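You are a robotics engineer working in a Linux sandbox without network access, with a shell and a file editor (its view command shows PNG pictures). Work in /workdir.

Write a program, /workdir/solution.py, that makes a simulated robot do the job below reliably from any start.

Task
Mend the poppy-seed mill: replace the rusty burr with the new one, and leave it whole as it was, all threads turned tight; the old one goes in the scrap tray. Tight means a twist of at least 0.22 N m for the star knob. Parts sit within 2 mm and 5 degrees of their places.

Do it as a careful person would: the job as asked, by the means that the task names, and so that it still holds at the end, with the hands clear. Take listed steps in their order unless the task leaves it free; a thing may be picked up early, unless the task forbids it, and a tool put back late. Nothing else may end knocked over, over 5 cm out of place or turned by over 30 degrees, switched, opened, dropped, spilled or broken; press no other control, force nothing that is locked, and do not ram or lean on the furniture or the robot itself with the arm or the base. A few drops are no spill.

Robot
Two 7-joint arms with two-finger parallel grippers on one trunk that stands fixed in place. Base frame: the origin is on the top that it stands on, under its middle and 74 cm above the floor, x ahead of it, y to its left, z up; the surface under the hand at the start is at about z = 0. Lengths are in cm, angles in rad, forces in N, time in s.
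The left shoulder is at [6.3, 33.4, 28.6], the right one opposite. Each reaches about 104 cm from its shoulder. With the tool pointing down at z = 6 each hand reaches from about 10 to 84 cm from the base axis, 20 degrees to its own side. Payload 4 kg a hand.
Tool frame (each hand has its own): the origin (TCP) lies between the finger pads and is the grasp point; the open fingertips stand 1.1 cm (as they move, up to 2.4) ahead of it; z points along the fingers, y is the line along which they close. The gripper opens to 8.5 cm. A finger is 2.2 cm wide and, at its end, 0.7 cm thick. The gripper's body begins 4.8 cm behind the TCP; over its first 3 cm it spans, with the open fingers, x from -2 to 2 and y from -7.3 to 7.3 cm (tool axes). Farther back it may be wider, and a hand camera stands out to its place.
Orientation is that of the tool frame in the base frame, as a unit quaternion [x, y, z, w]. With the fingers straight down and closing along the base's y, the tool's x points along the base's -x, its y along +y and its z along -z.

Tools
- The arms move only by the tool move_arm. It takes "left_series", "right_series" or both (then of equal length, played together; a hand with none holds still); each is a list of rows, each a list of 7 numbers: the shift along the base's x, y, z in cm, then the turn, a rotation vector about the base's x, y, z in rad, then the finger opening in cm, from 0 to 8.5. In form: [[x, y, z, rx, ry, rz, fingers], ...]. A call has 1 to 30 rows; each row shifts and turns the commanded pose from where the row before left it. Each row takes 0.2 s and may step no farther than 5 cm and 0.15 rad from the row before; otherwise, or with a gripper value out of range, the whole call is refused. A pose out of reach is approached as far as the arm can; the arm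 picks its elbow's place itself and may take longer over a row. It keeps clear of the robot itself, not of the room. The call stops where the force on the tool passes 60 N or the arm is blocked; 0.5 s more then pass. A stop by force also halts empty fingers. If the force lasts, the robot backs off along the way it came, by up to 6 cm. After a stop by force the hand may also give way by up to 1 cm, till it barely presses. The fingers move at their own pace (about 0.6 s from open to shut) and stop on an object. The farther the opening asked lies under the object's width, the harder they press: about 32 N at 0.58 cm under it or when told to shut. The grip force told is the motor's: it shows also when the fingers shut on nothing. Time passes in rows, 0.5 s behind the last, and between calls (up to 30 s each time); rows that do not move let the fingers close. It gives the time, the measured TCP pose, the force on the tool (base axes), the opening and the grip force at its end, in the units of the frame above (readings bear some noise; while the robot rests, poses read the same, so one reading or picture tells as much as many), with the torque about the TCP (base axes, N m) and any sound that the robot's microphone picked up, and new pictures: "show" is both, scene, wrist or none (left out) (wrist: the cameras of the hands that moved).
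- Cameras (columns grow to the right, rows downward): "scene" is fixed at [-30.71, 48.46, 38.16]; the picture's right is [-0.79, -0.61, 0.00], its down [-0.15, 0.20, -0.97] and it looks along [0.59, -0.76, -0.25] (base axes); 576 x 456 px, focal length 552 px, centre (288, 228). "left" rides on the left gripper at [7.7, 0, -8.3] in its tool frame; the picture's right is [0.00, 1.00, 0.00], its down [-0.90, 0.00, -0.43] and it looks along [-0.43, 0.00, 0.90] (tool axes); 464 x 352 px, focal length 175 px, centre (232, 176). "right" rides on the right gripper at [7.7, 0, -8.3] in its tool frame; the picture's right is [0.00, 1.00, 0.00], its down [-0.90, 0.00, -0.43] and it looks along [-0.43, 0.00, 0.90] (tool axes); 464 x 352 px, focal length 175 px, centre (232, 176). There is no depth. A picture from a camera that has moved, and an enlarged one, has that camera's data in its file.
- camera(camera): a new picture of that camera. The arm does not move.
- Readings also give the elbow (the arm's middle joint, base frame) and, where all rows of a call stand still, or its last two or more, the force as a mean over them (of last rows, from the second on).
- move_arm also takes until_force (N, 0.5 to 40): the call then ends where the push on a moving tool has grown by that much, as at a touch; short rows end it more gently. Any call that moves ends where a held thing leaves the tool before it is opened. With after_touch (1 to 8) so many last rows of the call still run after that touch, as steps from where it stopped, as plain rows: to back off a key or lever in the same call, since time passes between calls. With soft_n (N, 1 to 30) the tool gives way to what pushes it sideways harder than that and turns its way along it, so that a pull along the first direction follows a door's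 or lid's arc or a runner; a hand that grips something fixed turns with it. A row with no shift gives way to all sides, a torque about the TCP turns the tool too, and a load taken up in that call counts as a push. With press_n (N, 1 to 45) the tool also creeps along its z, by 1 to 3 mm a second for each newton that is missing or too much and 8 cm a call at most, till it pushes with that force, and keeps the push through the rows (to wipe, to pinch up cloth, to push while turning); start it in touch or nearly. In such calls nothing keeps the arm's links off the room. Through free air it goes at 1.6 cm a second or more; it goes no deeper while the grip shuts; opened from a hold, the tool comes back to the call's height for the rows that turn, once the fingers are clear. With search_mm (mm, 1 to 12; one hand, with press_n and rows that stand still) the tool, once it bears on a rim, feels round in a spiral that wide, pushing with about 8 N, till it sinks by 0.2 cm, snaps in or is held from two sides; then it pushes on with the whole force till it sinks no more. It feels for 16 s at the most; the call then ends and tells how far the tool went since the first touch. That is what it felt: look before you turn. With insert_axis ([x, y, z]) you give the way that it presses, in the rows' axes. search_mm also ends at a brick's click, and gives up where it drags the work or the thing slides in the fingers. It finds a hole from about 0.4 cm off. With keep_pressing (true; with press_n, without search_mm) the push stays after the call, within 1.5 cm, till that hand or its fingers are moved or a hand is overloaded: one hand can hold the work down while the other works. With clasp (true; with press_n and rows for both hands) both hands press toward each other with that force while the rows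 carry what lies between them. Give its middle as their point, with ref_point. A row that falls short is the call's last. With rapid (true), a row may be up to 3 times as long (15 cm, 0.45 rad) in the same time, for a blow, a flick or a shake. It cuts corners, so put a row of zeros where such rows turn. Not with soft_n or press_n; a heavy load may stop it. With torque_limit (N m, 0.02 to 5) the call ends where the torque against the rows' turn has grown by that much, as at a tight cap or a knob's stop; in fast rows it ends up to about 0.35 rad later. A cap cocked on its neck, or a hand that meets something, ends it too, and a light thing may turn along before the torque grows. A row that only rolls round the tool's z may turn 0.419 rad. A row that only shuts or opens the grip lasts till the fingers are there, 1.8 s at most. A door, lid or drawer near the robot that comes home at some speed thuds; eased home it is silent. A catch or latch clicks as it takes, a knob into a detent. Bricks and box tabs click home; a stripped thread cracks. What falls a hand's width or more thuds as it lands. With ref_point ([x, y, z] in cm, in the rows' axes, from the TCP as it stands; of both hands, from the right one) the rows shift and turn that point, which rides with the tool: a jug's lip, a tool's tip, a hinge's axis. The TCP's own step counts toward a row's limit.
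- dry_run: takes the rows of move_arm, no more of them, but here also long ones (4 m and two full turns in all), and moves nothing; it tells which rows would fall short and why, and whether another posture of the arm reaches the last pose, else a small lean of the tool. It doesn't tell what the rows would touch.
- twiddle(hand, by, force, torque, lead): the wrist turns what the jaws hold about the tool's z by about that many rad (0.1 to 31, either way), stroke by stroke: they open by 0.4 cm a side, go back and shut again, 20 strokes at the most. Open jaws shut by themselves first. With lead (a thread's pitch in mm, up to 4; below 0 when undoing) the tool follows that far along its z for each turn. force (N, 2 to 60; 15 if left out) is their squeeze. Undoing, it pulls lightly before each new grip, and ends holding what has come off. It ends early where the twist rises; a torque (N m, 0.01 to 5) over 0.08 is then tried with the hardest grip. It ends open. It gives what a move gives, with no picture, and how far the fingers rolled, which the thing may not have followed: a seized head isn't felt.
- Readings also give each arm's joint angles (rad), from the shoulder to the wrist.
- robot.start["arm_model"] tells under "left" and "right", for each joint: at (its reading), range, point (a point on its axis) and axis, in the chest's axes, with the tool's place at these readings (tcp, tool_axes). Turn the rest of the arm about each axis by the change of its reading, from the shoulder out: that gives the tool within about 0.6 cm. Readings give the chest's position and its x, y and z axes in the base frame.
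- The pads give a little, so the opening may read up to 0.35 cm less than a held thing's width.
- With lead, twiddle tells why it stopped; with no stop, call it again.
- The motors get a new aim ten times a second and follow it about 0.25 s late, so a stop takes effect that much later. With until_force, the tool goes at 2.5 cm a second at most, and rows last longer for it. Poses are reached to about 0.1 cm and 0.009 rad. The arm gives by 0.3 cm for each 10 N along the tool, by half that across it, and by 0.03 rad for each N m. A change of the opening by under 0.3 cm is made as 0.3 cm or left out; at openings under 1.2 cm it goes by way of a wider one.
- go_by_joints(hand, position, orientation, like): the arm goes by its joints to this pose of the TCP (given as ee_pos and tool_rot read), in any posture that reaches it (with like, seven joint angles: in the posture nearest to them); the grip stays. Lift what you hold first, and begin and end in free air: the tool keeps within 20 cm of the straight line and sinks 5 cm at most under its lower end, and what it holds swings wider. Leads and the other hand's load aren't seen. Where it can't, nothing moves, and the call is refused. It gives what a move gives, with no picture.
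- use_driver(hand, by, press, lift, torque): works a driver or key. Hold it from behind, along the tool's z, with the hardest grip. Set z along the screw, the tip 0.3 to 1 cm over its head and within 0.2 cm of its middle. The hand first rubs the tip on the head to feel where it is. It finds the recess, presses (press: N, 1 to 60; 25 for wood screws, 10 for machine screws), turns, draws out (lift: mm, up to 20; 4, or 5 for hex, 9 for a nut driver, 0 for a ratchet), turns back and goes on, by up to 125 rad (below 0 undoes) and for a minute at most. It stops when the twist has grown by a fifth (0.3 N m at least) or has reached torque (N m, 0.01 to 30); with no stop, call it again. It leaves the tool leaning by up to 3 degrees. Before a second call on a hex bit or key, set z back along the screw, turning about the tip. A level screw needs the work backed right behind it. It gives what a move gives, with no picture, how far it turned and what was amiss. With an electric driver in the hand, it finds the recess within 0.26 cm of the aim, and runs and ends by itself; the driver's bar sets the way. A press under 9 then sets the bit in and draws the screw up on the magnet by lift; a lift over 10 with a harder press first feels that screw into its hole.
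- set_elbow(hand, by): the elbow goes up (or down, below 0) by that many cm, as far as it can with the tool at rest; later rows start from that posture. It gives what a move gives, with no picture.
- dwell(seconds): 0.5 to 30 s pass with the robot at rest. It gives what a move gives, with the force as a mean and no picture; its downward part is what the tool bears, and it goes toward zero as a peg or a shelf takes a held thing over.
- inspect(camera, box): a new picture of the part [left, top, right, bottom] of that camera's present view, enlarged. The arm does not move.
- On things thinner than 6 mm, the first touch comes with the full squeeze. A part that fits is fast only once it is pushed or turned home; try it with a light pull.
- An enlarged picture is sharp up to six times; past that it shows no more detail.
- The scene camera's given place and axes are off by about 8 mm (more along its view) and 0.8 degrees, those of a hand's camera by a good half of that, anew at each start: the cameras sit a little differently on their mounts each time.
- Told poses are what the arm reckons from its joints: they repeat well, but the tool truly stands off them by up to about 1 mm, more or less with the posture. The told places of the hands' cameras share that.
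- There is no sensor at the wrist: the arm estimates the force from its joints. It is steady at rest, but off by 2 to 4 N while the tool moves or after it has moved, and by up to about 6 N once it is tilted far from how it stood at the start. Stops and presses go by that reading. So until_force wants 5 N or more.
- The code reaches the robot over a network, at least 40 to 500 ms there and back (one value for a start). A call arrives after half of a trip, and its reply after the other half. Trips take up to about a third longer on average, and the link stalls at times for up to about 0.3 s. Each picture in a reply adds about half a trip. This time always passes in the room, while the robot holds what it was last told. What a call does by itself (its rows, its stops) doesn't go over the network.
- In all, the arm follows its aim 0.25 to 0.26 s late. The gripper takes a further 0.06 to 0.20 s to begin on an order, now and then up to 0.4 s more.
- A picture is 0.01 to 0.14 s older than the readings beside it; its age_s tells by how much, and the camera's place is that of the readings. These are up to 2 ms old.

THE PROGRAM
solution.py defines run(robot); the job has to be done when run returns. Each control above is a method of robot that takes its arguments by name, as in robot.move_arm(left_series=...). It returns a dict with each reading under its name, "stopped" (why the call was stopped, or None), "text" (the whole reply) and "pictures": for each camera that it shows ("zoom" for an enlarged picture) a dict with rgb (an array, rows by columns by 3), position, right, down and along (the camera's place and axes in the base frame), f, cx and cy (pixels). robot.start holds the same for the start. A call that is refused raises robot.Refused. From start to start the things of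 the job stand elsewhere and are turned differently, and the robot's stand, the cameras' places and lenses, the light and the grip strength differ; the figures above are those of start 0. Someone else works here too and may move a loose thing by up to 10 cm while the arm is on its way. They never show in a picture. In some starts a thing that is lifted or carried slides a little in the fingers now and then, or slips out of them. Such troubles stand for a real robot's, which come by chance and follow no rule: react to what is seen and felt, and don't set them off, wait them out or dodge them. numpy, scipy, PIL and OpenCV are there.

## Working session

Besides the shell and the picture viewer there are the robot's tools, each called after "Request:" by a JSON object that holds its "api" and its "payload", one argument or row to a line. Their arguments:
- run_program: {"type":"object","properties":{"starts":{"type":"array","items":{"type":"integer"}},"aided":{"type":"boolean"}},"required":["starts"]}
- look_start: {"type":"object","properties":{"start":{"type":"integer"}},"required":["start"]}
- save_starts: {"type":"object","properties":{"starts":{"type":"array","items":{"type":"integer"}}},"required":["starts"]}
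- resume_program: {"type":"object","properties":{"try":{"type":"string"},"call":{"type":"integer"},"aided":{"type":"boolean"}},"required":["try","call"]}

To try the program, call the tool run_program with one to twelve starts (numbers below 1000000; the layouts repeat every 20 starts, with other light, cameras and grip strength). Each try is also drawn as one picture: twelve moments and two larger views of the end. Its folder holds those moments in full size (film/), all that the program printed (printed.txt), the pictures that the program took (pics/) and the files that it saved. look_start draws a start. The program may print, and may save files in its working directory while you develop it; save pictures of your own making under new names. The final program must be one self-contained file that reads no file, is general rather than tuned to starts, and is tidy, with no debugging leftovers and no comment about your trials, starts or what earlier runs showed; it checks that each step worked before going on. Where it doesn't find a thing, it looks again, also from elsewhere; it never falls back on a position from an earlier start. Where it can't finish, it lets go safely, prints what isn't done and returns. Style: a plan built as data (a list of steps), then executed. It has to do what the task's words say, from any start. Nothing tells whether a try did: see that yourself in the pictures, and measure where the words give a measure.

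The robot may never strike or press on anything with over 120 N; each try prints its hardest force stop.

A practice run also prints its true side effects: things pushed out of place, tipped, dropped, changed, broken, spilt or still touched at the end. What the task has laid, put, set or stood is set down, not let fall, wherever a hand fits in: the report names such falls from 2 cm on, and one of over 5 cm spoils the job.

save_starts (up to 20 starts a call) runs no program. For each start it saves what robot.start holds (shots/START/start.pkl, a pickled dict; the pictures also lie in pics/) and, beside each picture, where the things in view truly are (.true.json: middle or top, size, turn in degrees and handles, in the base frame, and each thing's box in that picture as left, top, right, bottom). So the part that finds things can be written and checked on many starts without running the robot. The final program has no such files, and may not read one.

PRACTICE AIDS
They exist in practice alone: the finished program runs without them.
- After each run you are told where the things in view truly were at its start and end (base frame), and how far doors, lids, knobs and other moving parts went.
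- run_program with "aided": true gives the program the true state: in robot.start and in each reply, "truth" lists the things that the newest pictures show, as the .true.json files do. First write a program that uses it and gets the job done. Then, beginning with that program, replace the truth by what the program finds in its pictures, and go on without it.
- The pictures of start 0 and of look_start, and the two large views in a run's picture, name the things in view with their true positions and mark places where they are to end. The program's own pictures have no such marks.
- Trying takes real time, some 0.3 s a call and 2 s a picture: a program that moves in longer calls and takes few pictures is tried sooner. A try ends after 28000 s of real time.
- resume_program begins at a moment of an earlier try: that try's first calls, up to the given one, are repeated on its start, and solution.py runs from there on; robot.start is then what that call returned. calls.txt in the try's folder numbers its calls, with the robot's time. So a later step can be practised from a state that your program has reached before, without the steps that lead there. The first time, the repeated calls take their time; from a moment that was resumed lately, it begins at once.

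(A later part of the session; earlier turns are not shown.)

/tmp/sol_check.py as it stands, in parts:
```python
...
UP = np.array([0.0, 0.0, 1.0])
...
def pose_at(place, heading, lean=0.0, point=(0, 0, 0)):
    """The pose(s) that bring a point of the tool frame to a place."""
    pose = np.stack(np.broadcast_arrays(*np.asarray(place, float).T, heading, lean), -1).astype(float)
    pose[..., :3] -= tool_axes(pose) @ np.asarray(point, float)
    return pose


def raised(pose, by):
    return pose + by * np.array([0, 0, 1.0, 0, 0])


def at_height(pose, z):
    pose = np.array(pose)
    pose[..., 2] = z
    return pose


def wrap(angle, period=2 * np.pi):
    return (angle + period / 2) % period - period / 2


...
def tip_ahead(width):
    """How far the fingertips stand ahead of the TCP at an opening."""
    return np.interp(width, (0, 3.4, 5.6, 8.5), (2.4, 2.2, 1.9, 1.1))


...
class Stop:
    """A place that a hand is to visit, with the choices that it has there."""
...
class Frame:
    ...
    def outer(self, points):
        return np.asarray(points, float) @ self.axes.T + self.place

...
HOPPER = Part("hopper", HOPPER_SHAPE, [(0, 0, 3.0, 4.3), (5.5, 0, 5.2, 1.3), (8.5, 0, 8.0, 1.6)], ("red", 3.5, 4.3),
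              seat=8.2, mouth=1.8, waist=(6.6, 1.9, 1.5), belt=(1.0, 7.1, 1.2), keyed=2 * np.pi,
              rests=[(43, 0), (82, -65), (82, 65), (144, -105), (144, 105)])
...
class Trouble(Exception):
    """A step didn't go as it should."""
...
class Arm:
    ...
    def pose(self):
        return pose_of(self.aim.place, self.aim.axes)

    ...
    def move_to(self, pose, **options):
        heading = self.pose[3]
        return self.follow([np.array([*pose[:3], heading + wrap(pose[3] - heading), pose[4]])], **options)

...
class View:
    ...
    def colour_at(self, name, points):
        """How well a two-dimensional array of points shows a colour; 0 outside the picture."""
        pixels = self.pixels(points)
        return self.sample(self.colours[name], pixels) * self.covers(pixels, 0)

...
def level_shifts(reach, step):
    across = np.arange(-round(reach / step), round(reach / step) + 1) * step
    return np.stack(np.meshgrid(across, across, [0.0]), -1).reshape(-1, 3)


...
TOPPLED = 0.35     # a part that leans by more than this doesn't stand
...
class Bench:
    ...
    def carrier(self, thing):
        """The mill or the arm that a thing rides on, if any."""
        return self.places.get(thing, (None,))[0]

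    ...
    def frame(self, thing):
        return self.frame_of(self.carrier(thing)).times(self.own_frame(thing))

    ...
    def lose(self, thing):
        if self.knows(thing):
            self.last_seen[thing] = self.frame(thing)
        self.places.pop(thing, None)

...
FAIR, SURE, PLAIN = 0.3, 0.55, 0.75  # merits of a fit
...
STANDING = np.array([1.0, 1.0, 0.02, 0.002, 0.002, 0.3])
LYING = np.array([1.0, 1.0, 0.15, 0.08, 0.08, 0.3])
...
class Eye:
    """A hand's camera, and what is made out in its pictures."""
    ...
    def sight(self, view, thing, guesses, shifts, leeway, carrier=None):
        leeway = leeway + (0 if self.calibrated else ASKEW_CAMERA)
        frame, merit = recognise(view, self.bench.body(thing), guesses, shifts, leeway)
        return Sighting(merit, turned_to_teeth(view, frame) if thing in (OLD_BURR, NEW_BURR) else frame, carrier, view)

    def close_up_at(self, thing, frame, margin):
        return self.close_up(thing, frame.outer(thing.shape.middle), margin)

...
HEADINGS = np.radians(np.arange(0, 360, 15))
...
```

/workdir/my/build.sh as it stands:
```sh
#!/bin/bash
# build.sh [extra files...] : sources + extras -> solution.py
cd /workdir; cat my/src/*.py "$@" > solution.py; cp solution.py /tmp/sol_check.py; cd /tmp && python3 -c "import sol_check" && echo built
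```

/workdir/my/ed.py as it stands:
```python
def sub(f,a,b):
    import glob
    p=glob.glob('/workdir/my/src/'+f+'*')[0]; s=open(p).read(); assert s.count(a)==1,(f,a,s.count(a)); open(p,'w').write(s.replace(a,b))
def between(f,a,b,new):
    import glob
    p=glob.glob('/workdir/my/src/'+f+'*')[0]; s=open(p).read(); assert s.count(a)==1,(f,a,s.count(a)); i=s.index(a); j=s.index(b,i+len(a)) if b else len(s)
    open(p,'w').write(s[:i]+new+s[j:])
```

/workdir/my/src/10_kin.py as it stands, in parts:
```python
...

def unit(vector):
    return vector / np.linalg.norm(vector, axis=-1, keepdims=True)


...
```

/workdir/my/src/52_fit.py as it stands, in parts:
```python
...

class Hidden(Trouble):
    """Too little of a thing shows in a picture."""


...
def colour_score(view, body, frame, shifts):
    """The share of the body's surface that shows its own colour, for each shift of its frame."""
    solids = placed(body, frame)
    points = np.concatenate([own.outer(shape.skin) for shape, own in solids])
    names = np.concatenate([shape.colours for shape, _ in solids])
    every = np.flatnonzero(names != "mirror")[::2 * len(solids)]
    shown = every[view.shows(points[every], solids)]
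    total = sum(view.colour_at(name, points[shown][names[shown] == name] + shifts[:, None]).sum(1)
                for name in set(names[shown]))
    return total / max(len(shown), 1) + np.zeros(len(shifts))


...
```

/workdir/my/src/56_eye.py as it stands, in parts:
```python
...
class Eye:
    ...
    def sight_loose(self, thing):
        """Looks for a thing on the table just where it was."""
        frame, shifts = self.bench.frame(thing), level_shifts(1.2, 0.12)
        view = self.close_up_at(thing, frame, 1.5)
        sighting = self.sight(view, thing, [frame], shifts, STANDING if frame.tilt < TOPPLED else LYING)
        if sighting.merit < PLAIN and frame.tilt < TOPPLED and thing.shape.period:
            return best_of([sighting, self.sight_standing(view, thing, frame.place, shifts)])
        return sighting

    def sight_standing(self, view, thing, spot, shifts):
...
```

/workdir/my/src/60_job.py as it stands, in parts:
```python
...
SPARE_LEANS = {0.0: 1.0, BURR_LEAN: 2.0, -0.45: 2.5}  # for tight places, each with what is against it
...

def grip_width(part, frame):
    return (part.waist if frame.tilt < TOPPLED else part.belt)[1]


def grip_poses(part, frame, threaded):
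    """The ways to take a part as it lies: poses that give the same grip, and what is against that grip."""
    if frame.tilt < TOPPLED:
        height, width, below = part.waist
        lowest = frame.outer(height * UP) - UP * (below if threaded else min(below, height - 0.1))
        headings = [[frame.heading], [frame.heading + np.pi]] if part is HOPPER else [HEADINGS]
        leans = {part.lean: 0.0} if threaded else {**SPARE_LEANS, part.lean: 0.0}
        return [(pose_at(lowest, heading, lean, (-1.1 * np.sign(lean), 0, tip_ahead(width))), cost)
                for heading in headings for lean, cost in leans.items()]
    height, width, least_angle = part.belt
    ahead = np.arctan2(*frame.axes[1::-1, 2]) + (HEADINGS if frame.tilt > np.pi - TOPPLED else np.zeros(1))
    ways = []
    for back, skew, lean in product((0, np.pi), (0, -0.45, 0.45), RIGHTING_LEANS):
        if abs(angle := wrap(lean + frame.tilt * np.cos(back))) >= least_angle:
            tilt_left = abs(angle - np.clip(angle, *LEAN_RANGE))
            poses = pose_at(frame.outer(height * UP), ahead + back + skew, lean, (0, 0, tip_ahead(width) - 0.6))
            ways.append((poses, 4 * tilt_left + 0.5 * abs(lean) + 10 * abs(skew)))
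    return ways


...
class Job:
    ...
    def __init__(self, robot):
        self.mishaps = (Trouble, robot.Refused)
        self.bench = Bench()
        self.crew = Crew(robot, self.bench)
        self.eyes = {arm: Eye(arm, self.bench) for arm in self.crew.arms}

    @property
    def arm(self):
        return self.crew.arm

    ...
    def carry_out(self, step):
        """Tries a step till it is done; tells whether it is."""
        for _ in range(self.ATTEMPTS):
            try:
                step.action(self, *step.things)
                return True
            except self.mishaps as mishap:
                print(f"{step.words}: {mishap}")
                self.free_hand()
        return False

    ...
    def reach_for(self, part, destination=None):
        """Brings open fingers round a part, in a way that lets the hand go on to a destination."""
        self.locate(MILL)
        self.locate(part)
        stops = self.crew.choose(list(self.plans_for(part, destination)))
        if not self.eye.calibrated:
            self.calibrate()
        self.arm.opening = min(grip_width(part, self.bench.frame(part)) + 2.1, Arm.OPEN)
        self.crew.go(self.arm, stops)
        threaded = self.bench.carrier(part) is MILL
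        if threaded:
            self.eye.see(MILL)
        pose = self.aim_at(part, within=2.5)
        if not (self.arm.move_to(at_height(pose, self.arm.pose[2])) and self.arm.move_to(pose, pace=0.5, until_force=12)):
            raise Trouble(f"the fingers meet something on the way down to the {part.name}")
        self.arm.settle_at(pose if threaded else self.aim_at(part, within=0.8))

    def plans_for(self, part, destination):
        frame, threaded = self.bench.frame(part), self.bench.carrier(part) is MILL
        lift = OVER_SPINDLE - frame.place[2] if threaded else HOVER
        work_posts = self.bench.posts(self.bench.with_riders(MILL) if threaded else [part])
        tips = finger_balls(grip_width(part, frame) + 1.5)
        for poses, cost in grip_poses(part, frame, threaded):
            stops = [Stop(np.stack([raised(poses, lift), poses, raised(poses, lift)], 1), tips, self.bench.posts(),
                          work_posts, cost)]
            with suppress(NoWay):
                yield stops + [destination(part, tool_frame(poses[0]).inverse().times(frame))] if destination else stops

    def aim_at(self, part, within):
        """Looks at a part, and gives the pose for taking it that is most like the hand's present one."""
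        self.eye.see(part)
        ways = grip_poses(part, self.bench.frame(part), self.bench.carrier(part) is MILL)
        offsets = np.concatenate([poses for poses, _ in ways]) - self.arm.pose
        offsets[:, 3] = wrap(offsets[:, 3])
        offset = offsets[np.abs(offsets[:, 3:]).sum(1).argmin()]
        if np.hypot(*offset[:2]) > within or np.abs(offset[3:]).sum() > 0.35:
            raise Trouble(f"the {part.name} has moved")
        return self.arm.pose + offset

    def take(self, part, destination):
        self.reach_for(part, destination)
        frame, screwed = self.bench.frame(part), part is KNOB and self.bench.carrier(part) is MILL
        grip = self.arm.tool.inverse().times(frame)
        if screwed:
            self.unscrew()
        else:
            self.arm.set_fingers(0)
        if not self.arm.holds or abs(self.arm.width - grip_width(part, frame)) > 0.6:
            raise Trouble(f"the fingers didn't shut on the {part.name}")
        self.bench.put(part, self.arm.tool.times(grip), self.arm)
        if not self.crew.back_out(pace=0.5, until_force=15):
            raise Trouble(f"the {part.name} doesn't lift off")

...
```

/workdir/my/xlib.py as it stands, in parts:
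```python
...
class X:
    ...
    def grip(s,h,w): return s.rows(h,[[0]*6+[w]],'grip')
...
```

```bash
cd /workdir; python3 - <<'E'
import sys; sys.path.insert(0,'my')
from ed import *
sub('52','''    total = sum(view.colour_at(name, points[shown][names[shown] == name] + shifts[:, None]).sum(1)
                for name in set(names[shown]))
    return total / max(len(shown), 1) + np.zeros(len(shifts))
''','''    if len(shown) == 0:
        return np.full(len(shifts), ONLY_MIRRORS)
    return sum(view.colour_at(name, points[shown][names[shown] == name] + shifts[:, None]).sum(1)
               for name in set(names[shown])) / len(shown)
''')
sub('52','''class Hidden(Trouble):''','''ONLY_MIRRORS = 0.25  # the colour score of a body that shows no colour of its own


class Hidden(Trouble):''')
sub('56','''        frame, shifts = self.bench.frame(thing), level_shifts(1.2, 0.12)
        view = self.close_up_at(thing, frame, 1.5)
        sighting = self.sight(view, thing, [frame], shifts, STANDING if frame.tilt < TOPPLED else LYING)
        if sighting.merit < PLAIN and frame.tilt < TOPPLED and thing.shape.period:
''','''        frame, shifts = self.bench.frame(thing), level_shifts(1.2, 0.12)
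        view = self.close_up_at(thing, frame, 1.5)
        if frame.tilt >= TOPPLED:
            return self.sight(view, thing, [frame], shifts / 3, LYING)
        sighting = self.sight(view, thing, [frame], shifts, STANDING)
        if sighting.merit < PLAIN and thing.shape.period:
''')
between('60','''def grip_width''','''    height, width, least_angle = part.belt''','''def by_the_waist(part, frame):
    """Whether a part is taken as when it stands. That holds too for the hopper tipped onto its crank."""
    return frame.tilt < (1.0 if part is HOPPER else TOPPLED)


def grip_width(part, frame):
    return (part.waist if by_the_waist(part, frame) else part.belt)[1]


def grip_poses(part, frame, threaded):
    """The ways to take a part as it lies: poses that give the same grip, and what is against that grip."""
    if not by_the_waist(part, frame):
        return righting_poses(part, frame)
    height, width, below = part.waist
    lowest = frame.outer((height - (below if threaded else min(below, height - 0.1))) * UP)
    sides = [([frame.heading], -1), ([frame.heading + np.pi], 1)] if part is HOPPER else [(HEADINGS, 0)]
    leans = {part.lean: 0.0} if threaded else {**SPARE_LEANS, part.lean: 0.0}
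    return [(pose_at(lowest, headings, lean + side * frame.tilt, (-1.1 * np.sign(lean), 0, tip_ahead(width))), cost)
            for (headings, side), (lean, cost) in product(sides, leans.items())]


def righting_poses(part, frame):
    """The ways to take a toppled part; the more upright the hand can then set it down, the better."""
''')
sub('60','''        self.eyes = {arm: Eye(arm, self.bench) for arm in self.crew.arms}
''','''        self.eyes = {arm: Eye(arm, self.bench) for arm in self.crew.arms}
        self.tried = []  # the poses in which parts were reached for in the present step
''')
sub('60','''        for _ in range(self.ATTEMPTS):
''','''        self.tried = []
        for _ in range(self.ATTEMPTS):
''')
sub('60','''        pose = self.aim_at(part, within=2.5)
        if not (self.arm.move_to(at_height(pose, self.arm.pose[2])) and self.arm.move_to(pose, pace=0.5, until_force=12)):
''','''        pose = self.aim_at(part, within=2.5)
        if not (self.arm.move_to(at_height(pose, self.arm.pose[2])) and self.arm.move_to(pose, pace=0.5, until_force=12)):
            self.give_up_grip(part, pose)
''')
sub('60','''            raise Trouble(f"the fingers didn't shut on the {part.name}")''','''            self.give_up_grip(part, self.arm.pose)
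            raise Trouble(f"the fingers didn't shut on the {part.name}")''')
sub('60','''        self.tried = []  # the poses in which parts were reached for in the present step
''','''        self.failed_grips = []
''')
sub('60','''        self.tried = []
        for _ in range(self.ATTEMPTS):
''','''        for _ in range(self.ATTEMPTS):
''')
sub('60','''            stops = [Stop(np.stack([raised(poses, lift)''','''            for failed in self.failed_grips:
                cost = cost + 4.0 * (np.abs(pose_offsets(poses, failed)) < (3, 3, 3, 0.6, 0.2)).all(1)
            stops = [Stop(np.stack([raised(poses, lift)''')
sub('60','''        offsets = np.concatenate([poses for poses, _ in ways]) - self.arm.pose
        offsets[:, 3] = wrap(offsets[:, 3])
''','''        offsets = pose_offsets(np.concatenate([poses for poses, _ in ways]), self.arm.pose)
''')
sub('60','''    def take(self, part, destination):''','''    def give_up_grip(self, part, pose):
        """Notes that a part is better taken another way, and that it has to be looked for anew."""
        self.failed_grips.append(pose)
        if self.bench.carrier(part) is None:
            self.bench.lose(part)

    def take(self, part, destination):''')
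sub('10','''def unit(vector):''','''def pose_offsets(poses, start):
    offsets = poses - start
    offsets[:, 3] = wrap(offsets[:, 3])
    return offsets


def unit(vector):''')
E
SKIP=0.85 N=24 OMP_NUM_THREADS=1 python3 my/t_top.py "new burr" runs/022_start{700,705,713,716} | tail -14; sed -n 8,48p my/src/60_job.py
```

```text
700 257 merit 0.66 so 1.00 tilt 133/134 err [ 0.1  0.  -0.1]
700 270 merit 0.35 so 1.00 tilt 176/134 err [-0.1 -0.6 -0.5]
705 58 merit 0.25 so 1.00 tilt 179/134 err [-0.  -0.2 -0.5]
705 72 merit 0.57 so 1.00 tilt 134/134 err [ 0.1  0.1 -0.1]
705 108 merit 0.54 so 1.00 tilt 133/134 err [ 0.1  0.  -0.1]
705 132 merit 0.26 so 1.00 tilt 177/134 err [ 0.1 -0.  -0.5]
705 133 merit 0.25 so 1.00 tilt 178/134 err [ 0.2 -0.  -0.5]
705 168 merit 0.63 so 1.00 tilt 133/134 err [ 0.   0.1 -0. ]
705 180 merit 0.25 so 1.00 tilt 177/134 err [ 0.3 -0.1 -0.5]
705 213 merit 0.63 so 1.00 tilt 133/134 err [ 0.  0. -0.]
705 248 merit 0.58 so 1.00 tilt 131/134 err [ 0.1  0.1 -0.1]
705 320 merit 0.26 so 1.00 tilt 179/134 err [ 0.1 -0.  -0.5]
705 331 merit 0.60 so 1.00 tilt 131/134 err [ 0.1  0.1 -0. ]
neg [0.35 0.32 0.31 0.31 0.3  0.29 0.28 0.27 0.27 0.27]
SPARE_LEANS = {0.0: 1.0, BURR_LEAN: 2.0, -0.45: 2.5}  # for tight places, each with what is against it
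HOVER = 7.0                         # how far over the table a part is carried to or from it
OVER_SPINDLE = SPINDLE_TOP + 3.0    # and the height of its underside on the way to or from the spindle


def by_the_waist(part, frame):
    """Whether a part is taken as when it stands. That holds too for the hopper tipped onto its crank."""
    return frame.tilt < (1.0 if part is HOPPER else TOPPLED)


def grip_width(part, frame):
    return (part.waist if by_the_waist(part, frame) else part.belt)[1]


def grip_poses(part, frame, threaded):
    """The ways to take a part as it lies: poses that give the same grip, and what is against that grip."""
    if not by_the_waist(part, frame):
        return righting_poses(part, frame)
    height, width, below = part.waist
    lowest = frame.outer((height - (below if threaded else min(below, height - 0.1))) * UP)
    sides = [([frame.heading], -1), ([frame.heading + np.pi], 1)] if part is HOPPER else [(HEADINGS, 0)]
    leans = {part.lean: 0.0} if threaded else {**SPARE_LEANS, part.lean: 0.0}
    return [(pose_at(lowest, headings, lean + side * frame.tilt, (-1.1 * np.sign(lean), 0, tip_ahead(width))), cost)
            for (headings, side), (lean, cost) in product(sides, leans.items())]


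def righting_poses(part, frame):
    """The ways to take a toppled part; the more upright the hand can then set it down, the better."""
    height, width, least_angle = part.belt
    ahead = np.arctan2(*frame.axes[1::-1, 2]) + (HEADINGS if frame.tilt > np.pi - TOPPLED else np.zeros(1))
    ways = []
    for back, skew, lean in product((0, np.pi), (0, -0.45, 0.45), RIGHTING_LEANS):
        if abs(angle := wrap(lean + frame.tilt * np.cos(back))) >= least_angle:
            tilt_left = abs(angle - np.clip(angle, *LEAN_RANGE))
            poses = pose_at(frame.outer(height * UP), ahead + back + skew, lean, (0, 0, tip_ahead(width) - 0.6))
            ways.append((poses, 4 * tilt_left + 0.5 * abs(lean) + 10 * abs(skew)))
    return ways


def upright_lean(grip):
    """The lean of the hand at which a part stands upright, or as nearly so as can be."""
```

```bash
cd /workdir; OMP_NUM_THREADS=1 python3 my/fake.py 0:2 2:3 3:1 | cut -c1-330; my/build.sh my/dev2.py my/exp_tor.py
```

```text
0:2 sim 747 cpu 38 gbj 0 margin 0.08 ('left', 6, 742) [('cal', 'l', 4), ('star k', 39, 9), ('drop', 'brass collar', [43.0, 7.0, -0.0], 90), ('hopper', 58, 12)] ['it slipped out of the fingers', 'The mill is mended.']
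2:3 sim 785 cpu 42 gbj 0 margin 0.11 ('left', 6, 781) [('cal', 'l', 4), ('star k', 27, -2), ('brass ', 46, 19), ('hopper', 30, -23), ('drop', 'new burr', [33.0, -10.0, 0.0], 90)] ['it slipped out of the fingers', 'The mill is mended.']
3:1 sim 790 cpu 66 gbj 1 margin 0.03 ('left', 6, 779) [('cal', 'l', 4), ('star k', 30, -11), ('brass ', 33, -18), ('drop', 'hopper', [56.0, 22.0, -0.0], 144)] ['it slipped out of the fingers', "the hopper doesn't stand on the table", 'The mill is mended.']
built
```

Request:
{"api": "run_program", "payload": {
  "starts": [701,704,706,708,710,712,714,715],
  "aided": true
}}

```text
start 701: the program ran to its end; ended at 2178 s after 670 calls; force stops 0; side effects: pm burr was dropped, not set down; pm runner was dropped, not set down; picture: runs/023_start701/film.png
truly, at the start (base frame, cm): poppy-seed mill base middle [27.3, -9.5, 8.9], turned -125.0 degrees; new burr middle [11.3, -15.8, 1.4], turned 104.0 degrees; hopper with crank middle [27.3, -12.1, 13.0], turned -90.0 degrees; brass collar middle [27.3, -9.5, 16.4], turned -125.0 degrees; star knob middle [27.3, -9.5, 18.2], turned -125.0 degrees; rusty burr middle [27.2, -9.5, 8.6], turned -125.0 degrees; scrap top [31.8, 12.4, 0.4], turned -52.0 degrees; scrap tray middle [31.8, 12.4, 1.1], turned -52.0 degrees; red airlock cap middle [37.5, 31.0, 0.7], turned -90.0 degrees; yellow airlock cap middle [30.5, 31.0, 0.7], turned -90.0 degrees; blue airlock cap middle [23.5, 31.0, 0.7], turned -90.0 degrees; blue bung middle [37.5, 38.0, 1.3], turned -90.0 degrees; red bung middle [30.5, 38.0, 1.3], turned -90.0 degrees; leaflet middle [52.7, -38.6, 13.3], turned -84.0 degrees
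truly, at the end (base frame, cm): poppy-seed mill base middle [27.2, -9.5, 8.9], turned -125.0 degrees; new burr middle [39.3, -9.4, 2.5], turned 59.0 degrees; hopper with crank middle [53.8, 12.2, 4.8], turned -47.0 degrees; brass collar middle [53.7, 4.3, 0.6], turned 56.0 degrees; star knob middle [41.0, 5.3, 1.4], turned -147.0 degrees; rusty burr middle [27.2, -9.5, 8.6], turned -125.0 degrees; leaflet middle [52.7, -38.6, 13.3], turned -84.0 degrees
450s OK new burr 272s tilts 130>0 true 26 mishaps 1 
747s OK new burr 275s tilts 131>0 true 26 mishaps 1 
1190s OK star knob 133s tilts 60 true 0 mishaps 0 
1320s OK star knob 88s tilts 57 true 0 mishaps 0 
1532s OK brass collar 80s tilts 90 true 0 mishaps 0 
1684s OK brass collar 108s tilts 92>0 true 0 mishaps 0 
1949s OK hopper 134s tilts 82 true 0 mishaps 0 
2168s OK hopper 84s tilts 43 true 0 mishaps 0 
2177s The mill is mended.

start 704: the program ran to its end; ended at 2474 s after 806 calls; force stops 0; side effects: pm runner was dropped, not set down; pm burr was dropped, not set down; picture: runs/023_start704/film.png
truly, at the start (base frame, cm): poppy-seed mill base middle [31.8, -5.7, 8.9], turned -93.0 degrees; new burr middle [28.9, -20.2, 1.4], turned -7.0 degrees; hopper with crank middle [33.2, -7.9, 13.0], turned -58.0 degrees; brass collar middle [31.8, -5.7, 16.4], turned -93.0 degrees; star knob middle [31.8, -5.7, 18.2], turned -93.0 degrees; rusty burr middle [31.8, -5.7, 8.6], turned -93.0 degrees; scrap top [25.8, 13.8, 0.4], turned -71.0 degrees; leaflet middle [60.3, -33.1, 13.3], turned -103.0 degrees; scrap tray middle [25.8, 13.8, 1.1], turned -71.0 degrees; red airlock cap middle [37.5, 31.0, 0.7], turned -90.0 degrees
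truly, at the end (base frame, cm): poppy-seed mill base middle [31.8, -5.7, 8.9], turned -93.0 degrees; new burr middle [39.2, 11.8, 1.8], turned -149.0 degrees; hopper with crank middle [50.4, 8.2, 4.8], turned -163.0 degrees; brass collar middle [42.3, 10.3, 1.4], turned -157.0 degrees; star knob middle [40.9, 7.8, 1.3], turned 125.0 degrees; rusty burr middle [31.8, -5.7, 8.6], turned -93.0 degrees; scrap top [25.8, 13.8, 0.4], turned -71.0 degrees; red bung middle [30.5, 38.0, 1.3], turned -90.0 degrees; blue bung middle [37.5, 38.0, 1.3], turned -90.0 degrees; yellow bung middle [23.5, 38.0, 1.3], turned -90.0 degrees; yeast trial stand middle [30.5, 59.0, 4.9], turned -90.0 degrees; yellow airlock cap middle [30.5, 31.0, 0.7], turned -90.0 degrees; red airlock cap middle [37.5, 31.0, 0.7], turned -90.0 degrees; blue airlock cap middle [23.5, 31.0, 0.7], turned -90.0 degrees; leaflet middle [60.3, -33.1, 13.3], turned -103.0 degrees
747s FAIL new burr 659s tilts 176>178>178>178>132>135>134>134>135>134 true 134 mishaps 10 he new burr doesn't show where it should
978s unscrew the star knob and set it aside: the star knob doesn't touch down where it should
1235s OK star knob 206s tilts 57>0 true 57 mishaps 1 
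1435s OK star knob 127s tilts 57>0 true 0 mishaps 0 
1565s OK brass collar 58s tilts 90>0 true 111 mishaps 1 
1832s FAIL brass collar 192s tilts 90 true 111 mishaps 10 T: neither hand finds a way
2118s OK hopper 96s tilts 83 true 0 mishaps 0 
2467s OK hopper 314s tilts 82>83 true 0 mishaps 1 
2474s The mill is mended.

start 706: the program ran to its end; ended at 3278 s after 985 calls; force stops 0; side effects: pm runner was dropped, not set down; picture: runs/023_start706/film.png
truly, at the start (base frame, cm): poppy-seed mill base middle [20.7, -1.2, 8.9], turned -86.0 degrees; new burr middle [29.6, -17.1, 1.4], turned -82.0 degrees; hopper with crank middle [22.3, -3.3, 13.0], turned -51.0 degrees; brass collar middle [20.7, -1.3, 16.4], turned -86.0 degrees; star knob middle [20.7, -1.2, 18.2], turned -86.0 degrees; rusty burr middle [20.7, -1.2, 8.6], turned -86.0 degrees; scrap top [18.5, 22.4, 0.4], turned -101.0 degrees; leaflet middle [51.9, -27.0, 13.3], turned -102.0 degrees; red airlock cap middle [32.5, 41.0, 0.7], turned -90.0 degrees; scrap tray middle [18.5, 22.4, 1.1], turned -101.0 degrees; yellow airlock cap middle [25.5, 41.0, 0.7], turned -90.0 degrees; blue bung middle [32.5, 48.0, 1.3], turned -90.0 degrees
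truly, at the end (base frame, cm): poppy-seed mill base middle [20.7, -1.2, 8.9], turned -86.0 degrees; new burr middle [30.8, 17.6, 1.8], turned 52.0 degrees; hopper with crank middle [45.5, 15.8, 4.8], turned 18.0 degrees; brass collar middle [33.7, 1.9, 0.6], turned -169.0 degrees; star knob middle [32.9, 10.0, 1.3], turned -1.0 degrees; rusty burr middle [20.7, -1.2, 8.6], turned -86.0 degrees; scrap top [18.5, 22.4, 0.4], turned -101.0 degrees; blue bung middle [32.5, 48.0, 1.3], turned -90.0 degrees; red bung middle [25.5, 48.0, 1.3], turned -90.0 degrees; red airlock cap middle [32.5, 41.0, 0.7], turned -90.0 degrees; yellow airlock cap middle [25.5, 41.0, 0.7], turned -90.0 degrees; leaflet middle [51.9, -27.0, 13.3], turned -102.0 degrees; blue airlock cap middle [18.5, 41.0, 0.7], turned -90.0 degrees
708s FAIL new burr 583s tilts 135>135>134>134>135>135>134>135>134>134 true 134 mishaps 10 he new burr doesn't show where it should
1910s OK star knob 828s tilts 89>90>90>90>52>57>57>0 true 0 mishaps 6 
2609s OK star knob 471s tilts 57>55>56>55>0 true 0 mishaps 3 
2640s set the brass collar aside: the brass collar doesn't touch down where it should
2967s OK brass collar 102s tilts 87>0 true 180 mishaps 1 
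3257s OK hopper 85s tilts 43 true 0 mishaps 0 
3269s OK hopper 0s tilts  true 0 mishaps 0 
3278s The mill is mended.

start 708: the program ran to its end; ended at 1825 s after 638 calls; force stops 0; side effects: pm runner was dropped, not set down; pm burr was dropped, not set down; picture: runs/023_start708/film.png
truly, at the start (base frame, cm): poppy-seed mill base middle [32.9, -3.7, 8.9], turned -85.0 degrees; new burr middle [17.5, -10.8, 1.4], turned -84.0 degrees; hopper with crank middle [34.6, -5.7, 13.0], turned -50.0 degrees; brass collar middle [32.9, -3.7, 16.4], turned -85.0 degrees; star knob middle [32.9, -3.7, 18.2], turned -85.0 degrees; rusty burr middle [32.9, -3.7, 8.6], turned -85.0 degrees; scrap top [11.3, 11.3, 0.4], turned -96.0 degrees; leaflet middle [55.7, -10.7, 13.3], turned -93.0 degrees
truly, at the end (base frame, cm): poppy-seed mill base middle [32.9, -3.7, 8.9], turned -85.0 degrees; new burr middle [22.1, 0.0, 1.4], turned 24.0 degrees; hopper with crank middle [33.4, -21.8, 4.8], turned -61.0 degrees; brass collar middle [23.3, 6.2, 0.6], turned 23.0 degrees; rusty burr middle [32.9, -3.7, 8.6], turned -85.0 degrees; scrap top [11.3, 11.3, 0.4], turned -96.0 degrees; red airlock cap middle [32.5, 46.0, 0.7], turned -90.0 degrees; yellow airlock cap middle [25.5, 46.0, 0.7], turned -90.0 degrees; red bung middle [25.5, 53.0, 1.3], turned -90.0 degrees; blue airlock cap middle [18.5, 46.0, 0.7], turned -90.0 degrees; yellow bung middle [18.5, 53.0, 1.3], turned -90.0 degrees
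252s OK new burr 152s tilts 135>132>0 true 0 mishaps 1 
1028s OK star knob 261s tilts 57>57 true 0 mishaps 1 
1175s OK star knob 110s tilts 59 true 0 mishaps 0 
1670s OK hopper 102s tilts 44 true 0 mishaps 0 
1816s OK hopper 116s tilts 43 true 0 mishaps 0 
1825s The mill is mended.

start 710: the program ran to its end; ended at 2680 s after 852 calls; force stops 0; side effects: pm runner was dropped, not set down; picture: runs/023_start710/film.png
truly, at the start (base frame, cm): poppy-seed mill base middle [20.9, -5.5, 8.9], turned -57.0 degrees; new burr middle [29.2, -28.3, 1.4], turned -173.0 degrees; hopper with crank middle [23.3, -6.5, 13.0], turned -22.0 degrees; brass collar middle [20.9, -5.5, 16.4], turned -57.0 degrees; star knob middle [20.9, -5.5, 18.2], turned -57.0 degrees; rusty burr middle [20.9, -5.5, 8.6], turned -57.0 degrees; scrap top [23.9, 13.4, 0.4], turned -90.0 degrees; leaflet middle [46.7, -16.4, 13.3], turned -90.0 degrees; scrap tray middle [23.9, 13.4, 1.1], turned -90.0 degrees
truly, at the end (base frame, cm): poppy-seed mill base middle [20.9, -5.5, 8.9], turned -57.0 degrees; new burr middle [40.6, 14.1, 1.8], turned -130.0 degrees; hopper with crank middle [56.3, 19.5, 4.8], turned 149.0 degrees; brass collar middle [36.6, 16.4, 0.6], turned 166.0 degrees; star knob middle [37.9, 28.5, 1.3], turned -46.0 degrees; rusty burr middle [20.9, -5.5, 8.6], turned -57.0 degrees; scrap top [23.9, 13.4, 0.4], turned -90.0 degrees; red bung middle [30.5, 43.0, 1.3], turned -90.0 degrees; blue bung middle [37.5, 43.0, 1.3], turned -90.0 degrees; yellow bung middle [23.5, 43.0, 1.3], turned -90.0 degrees; yellow airlock cap middle [30.5, 36.0, 0.7], turned -90.0 degrees; red airlock cap middle [37.5, 36.0, 0.7], turned -90.0 degrees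; blue airlock cap middle [23.5, 36.0, 0.7], turned -90.0 degrees; yeast trial stand middle [30.5, 64.0, 4.9], turned -90.0 degrees
744s FAIL new burr 649s tilts 177>178>134>132>132>132>132>132>132>132 true 134 mishaps 10 T: it slipped out of the fingers
1208s OK star knob 197s tilts 179>90 true 0 mishaps 1 
1425s OK star knob 135s tilts 58 true 0 mishaps 0 
2621s OK hopper 776s tilts 82>84>83>0 true 0 mishaps 3 
2680s The mill is mended.

start 712: the program ran to its end; ended at 3158 s after 934 calls; force stops 0; side effects: pm burr was dropped, not set down; pm runner was dropped, not set down; picture: runs/023_start712/film.png
truly, at the start (base frame, cm): poppy-seed mill base middle [20.2, 3.8, 8.9], turned 97.0 degrees; new burr middle [0.3, -14.2, 1.4], turned 123.0 degrees; hopper with crank middle [18.4, 5.7, 13.0], turned 132.0 degrees; brass collar middle [20.2, 3.8, 16.4], turned 97.0 degrees; star knob middle [20.2, 3.8, 18.2], turned 97.0 degrees; rusty burr middle [20.2, 3.8, 8.6], turned 97.0 degrees; scrap top [13.5, -22.9, 0.4], turned 123.0 degrees; blue airlock cap middle [40.7, -31.5, 0.7], turned 135.0 degrees; yellow airlock cap middle [35.7, -36.4, 0.7], turned 135.0 degrees; scrap tray middle [13.5, -22.9, 1.1], turned 123.0 degrees; yellow bung middle [45.6, -36.4, 1.3], turned 135.0 degrees; red airlock cap middle [30.8, -41.4, 0.7], turned 135.0 degrees; red bung middle [40.7, -41.3, 1.3], turned 135.0 degrees
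truly, at the end (base frame, cm): poppy-seed mill base middle [20.2, 3.8, 8.9], turned 97.0 degrees; new burr middle [31.2, 5.3, 1.8], turned 76.0 degrees; hopper with crank middle [25.4, -14.6, 4.8], turned -146.0 degrees; brass collar middle [27.2, -4.6, 1.2], turned 92.0 degrees; star knob middle [35.7, -12.3, 1.3], turned -4.0 degrees; rusty burr middle [20.2, 3.8, 8.6], turned 97.0 degrees; scrap top [12.5, -23.2, 0.4], turned 125.0 degrees; blue bung middle [35.7, -46.3, 1.3], turned 135.0 degrees; red airlock cap middle [30.8, -41.4, 0.7], turned 135.0 degrees; red bung middle [40.7, -41.3, 1.3], turned 135.0 degrees; yellow airlock cap middle [35.7, -36.4, 0.7], turned 135.0 degrees; yellow bung middle [45.6, -36.4, 1.3], turned 135.0 degrees; blue airlock cap middle [40.7, -31.5, 0.7], turned 135.0 degrees
244s OK new burr 90s tilts 133>0 true 0 mishaps 0 
1084s FAIL new burr 757s tilts 133>134>132>132>132>132>134>132>132>132 true 134 mishaps 10 he new burr doesn't show where it should
1615s OK star knob 245s tilts 176>90 true 0 mishaps 1 
2056s OK star knob 399s tilts 175>91>60>55 true 0 mishaps 3 
2523s FAIL brass collar 334s tilts 91>91 true 90 mishaps 10 T: neither hand finds a way
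2892s OK hopper 240s tilts 143>83 true 0 mishaps 1 
3141s OK hopper 159s tilts 49 true 0 mishaps 0 
3158s The mill is mended.

start 714: the program ran to its end; ended at 2140 s after 696 calls; force stops 0; side effects: pm burr was dropped, not set down; pm runner was dropped, not set down; picture: runs/023_start714/film.png
truly, at the start (base frame, cm): poppy-seed mill base middle [25.5, 1.0, 8.9], turned -92.0 degrees; new burr middle [26.8, -16.5, 1.4], turned 82.0 degrees; hopper with crank middle [26.9, -1.2, 13.0], turned -57.0 degrees; brass collar middle [25.5, 1.0, 16.4], turned -92.0 degrees; star knob middle [25.5, 1.0, 18.2], turned -92.0 degrees; rusty burr middle [25.5, 1.0, 8.6], turned -92.0 degrees; scrap top [32.4, 17.5, 0.4], turned -88.0 degrees; leaflet middle [59.6, -11.7, 13.3], turned -91.0 degrees; scrap tray middle [32.4, 17.5, 1.1], turned -88.0 degrees
truly, at the end (base frame, cm): poppy-seed mill base middle [25.5, 1.0, 8.9], turned -92.0 degrees; new burr middle [28.3, -11.7, 1.4], turned -92.0 degrees; hopper with crank middle [51.2, 29.6, 4.8], turned -34.0 degrees; brass collar middle [39.2, -9.3, 0.6], turned -40.0 degrees; star knob middle [23.6, -22.9, 1.4], turned -21.0 degrees; rusty burr middle [25.5, 1.0, 8.6], turned -92.0 degrees; scrap top [32.4, 17.5, 0.4], turned -88.0 degrees; blue bung middle [32.5, 48.0, 1.3], turned -90.0 degrees; red bung middle [25.5, 48.0, 1.3], turned -90.0 degrees; red airlock cap middle [32.5, 41.0, 0.7], turned -90.0 degrees; yellow airlock cap middle [25.5, 41.0, 0.7], turned -90.0 degrees; yellow bung middle [18.5, 48.0, 1.3], turned -90.0 degrees; blue airlock cap middle [18.5, 41.0, 0.7], turned -90.0 degrees
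265s OK new burr 83s tilts 133>0 true 0 mishaps 0 
390s OK new burr 88s tilts 132>0 true 180 mishaps 1 
833s OK star knob 166s tilts 180>57 true 0 mishaps 1 
954s OK star knob 86s tilts 55 true 0 mishaps 0 
1137s OK brass collar 69s tilts 88>0 true 180 mishaps 1 
1774s OK hopper 341s tilts 82>83 true 0 mishaps 1 
2133s OK hopper 279s tilts 82>0 true 0 mishaps 0 
2140s The mill is mended.

start 715: the program ran to its end; ended at 3246 s after 868 calls; force stops 0; side effects: none; picture: runs/023_start715/film.png
truly, at the start (base frame, cm): poppy-seed mill base middle [19.4, -5.6, 8.9], turned -120.0 degrees; new burr middle [41.4, -5.9, 1.4], turned -134.0 degrees; hopper with crank middle [19.7, -8.2, 13.0], turned -85.0 degrees; brass collar middle [19.5, -5.7, 16.4], turned -120.0 degrees; star knob middle [19.4, -5.6, 18.2], turned -120.0 degrees; rusty burr middle [19.4, -5.6, 8.6], turned -120.0 degrees; scrap top [23.2, 16.8, 0.4], turned -93.0 degrees; scrap tray middle [23.2, 16.8, 1.1], turned -93.0 degrees; red airlock cap middle [37.5, 36.0, 0.7], turned -90.0 degrees; yellow airlock cap middle [30.5, 36.0, 0.7], turned -90.0 degrees
truly, at the end (base frame, cm): poppy-seed mill base middle [19.4, -5.6, 8.9], turned -120.0 degrees; new burr middle [37.5, -3.1, 1.4], turned 117.0 degrees; hopper with crank middle [36.2, 1.5, 7.0], turned -95.0 degrees; brass collar middle [24.5, 2.0, 1.2], turned -157.0 degrees; star knob middle [23.0, 8.8, 1.7], turned 113.0 degrees; rusty burr middle [19.4, -5.6, 8.6], turned -120.0 degrees; scrap top [23.1, 16.9, 0.4], turned -93.0 degrees; yellow bung middle [23.5, 43.0, 1.3], turned -90.0 degrees; red airlock cap middle [37.5, 36.0, 0.7], turned -90.0 degrees; yeast trial stand middle [30.5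, 64.0, 4.9], turned -90.0 degrees
677s FAIL new burr 562s tilts 132>132>132>132>132>132>132>132>132>134 true 134 mishaps 10 he new burr doesn't show where it should
927s unscrew the star knob and set it aside: the star knob doesn't touch down where it should
1068s OK star knob 88s tilts 55 true 0 mishaps 0 
2228s FAIL brass collar 435s tilts 90>91>92>88>92>88>92>88>92 true 90 mishaps 10 hing on the way down to the brass collar
2261s set the hopper aside: the hopper doesn't touch down where it should
2580s OK hopper 274s tilts 44>0 true 26 mishaps 1 
3219s OK hopper 0s tilts  true 26 mishaps 0 
3246s The mill is mended.
```

```bash
cd /workdir; ls; ls my my/src my/old; wc -l my/src/*; cat my/build.sh; ls runs | tail -5
```

```text
my
pics
runs
shots
solution.py
start0
my:
a.png
aided_job.py
b.png
build.sh
data.py
dev.py
dev2.py
ed.py
ev.py
exp_drop.py
exp_side.py
exp_slip.py
exp_tor.py
exp_tq.py
fake.py
kin_test.py
lg.sh
mk.sh
mont.py
near.py
old
ov.py
plan_test.py
runs
scenes0.png
scenes1.png
src
st.py
summ.py
sv.py
t_cal.py
t_col.py
t_model.py
t_nw.py
t_prop.py
t_re.py
t_teeth.py
t_top.py
tops.py
vt.py
xlib.py

my/old:
30_arm.py
solution_021.py
src_016
src_018
src_021

my/src:
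00_head.py
10_kin.py
20_room.py
40_shapes.py
41_models.py
42_arm.py
50_view.py
52_fit.py
54_bench.py
56_eye.py
58_crew.py
60_job.py
   14 my/src/00_head.py
  137 my/src/10_kin.py
  134 my/src/20_room.py
  129 my/src/40_shapes.py
  102 my/src/41_models.py
  104 my/src/42_arm.py
  103 my/src/50_view.py
  170 my/src/52_fit.py
  121 my/src/54_bench.py
  194 my/src/56_eye.py
   95 my/src/58_crew.py
  509 my/src/60_job.py
 1812 total
#!/bin/bash
# build.sh [extra files...] : sources + extras -> solution.py
cd /workdir; cat my/src/*.py "$@" > solution.py; cp solution.py /tmp/sol_check.py; cd /tmp && python3 -c "import sol_check" && echo built
023_start708
023_start710
023_start712
023_start714
023_start715
```

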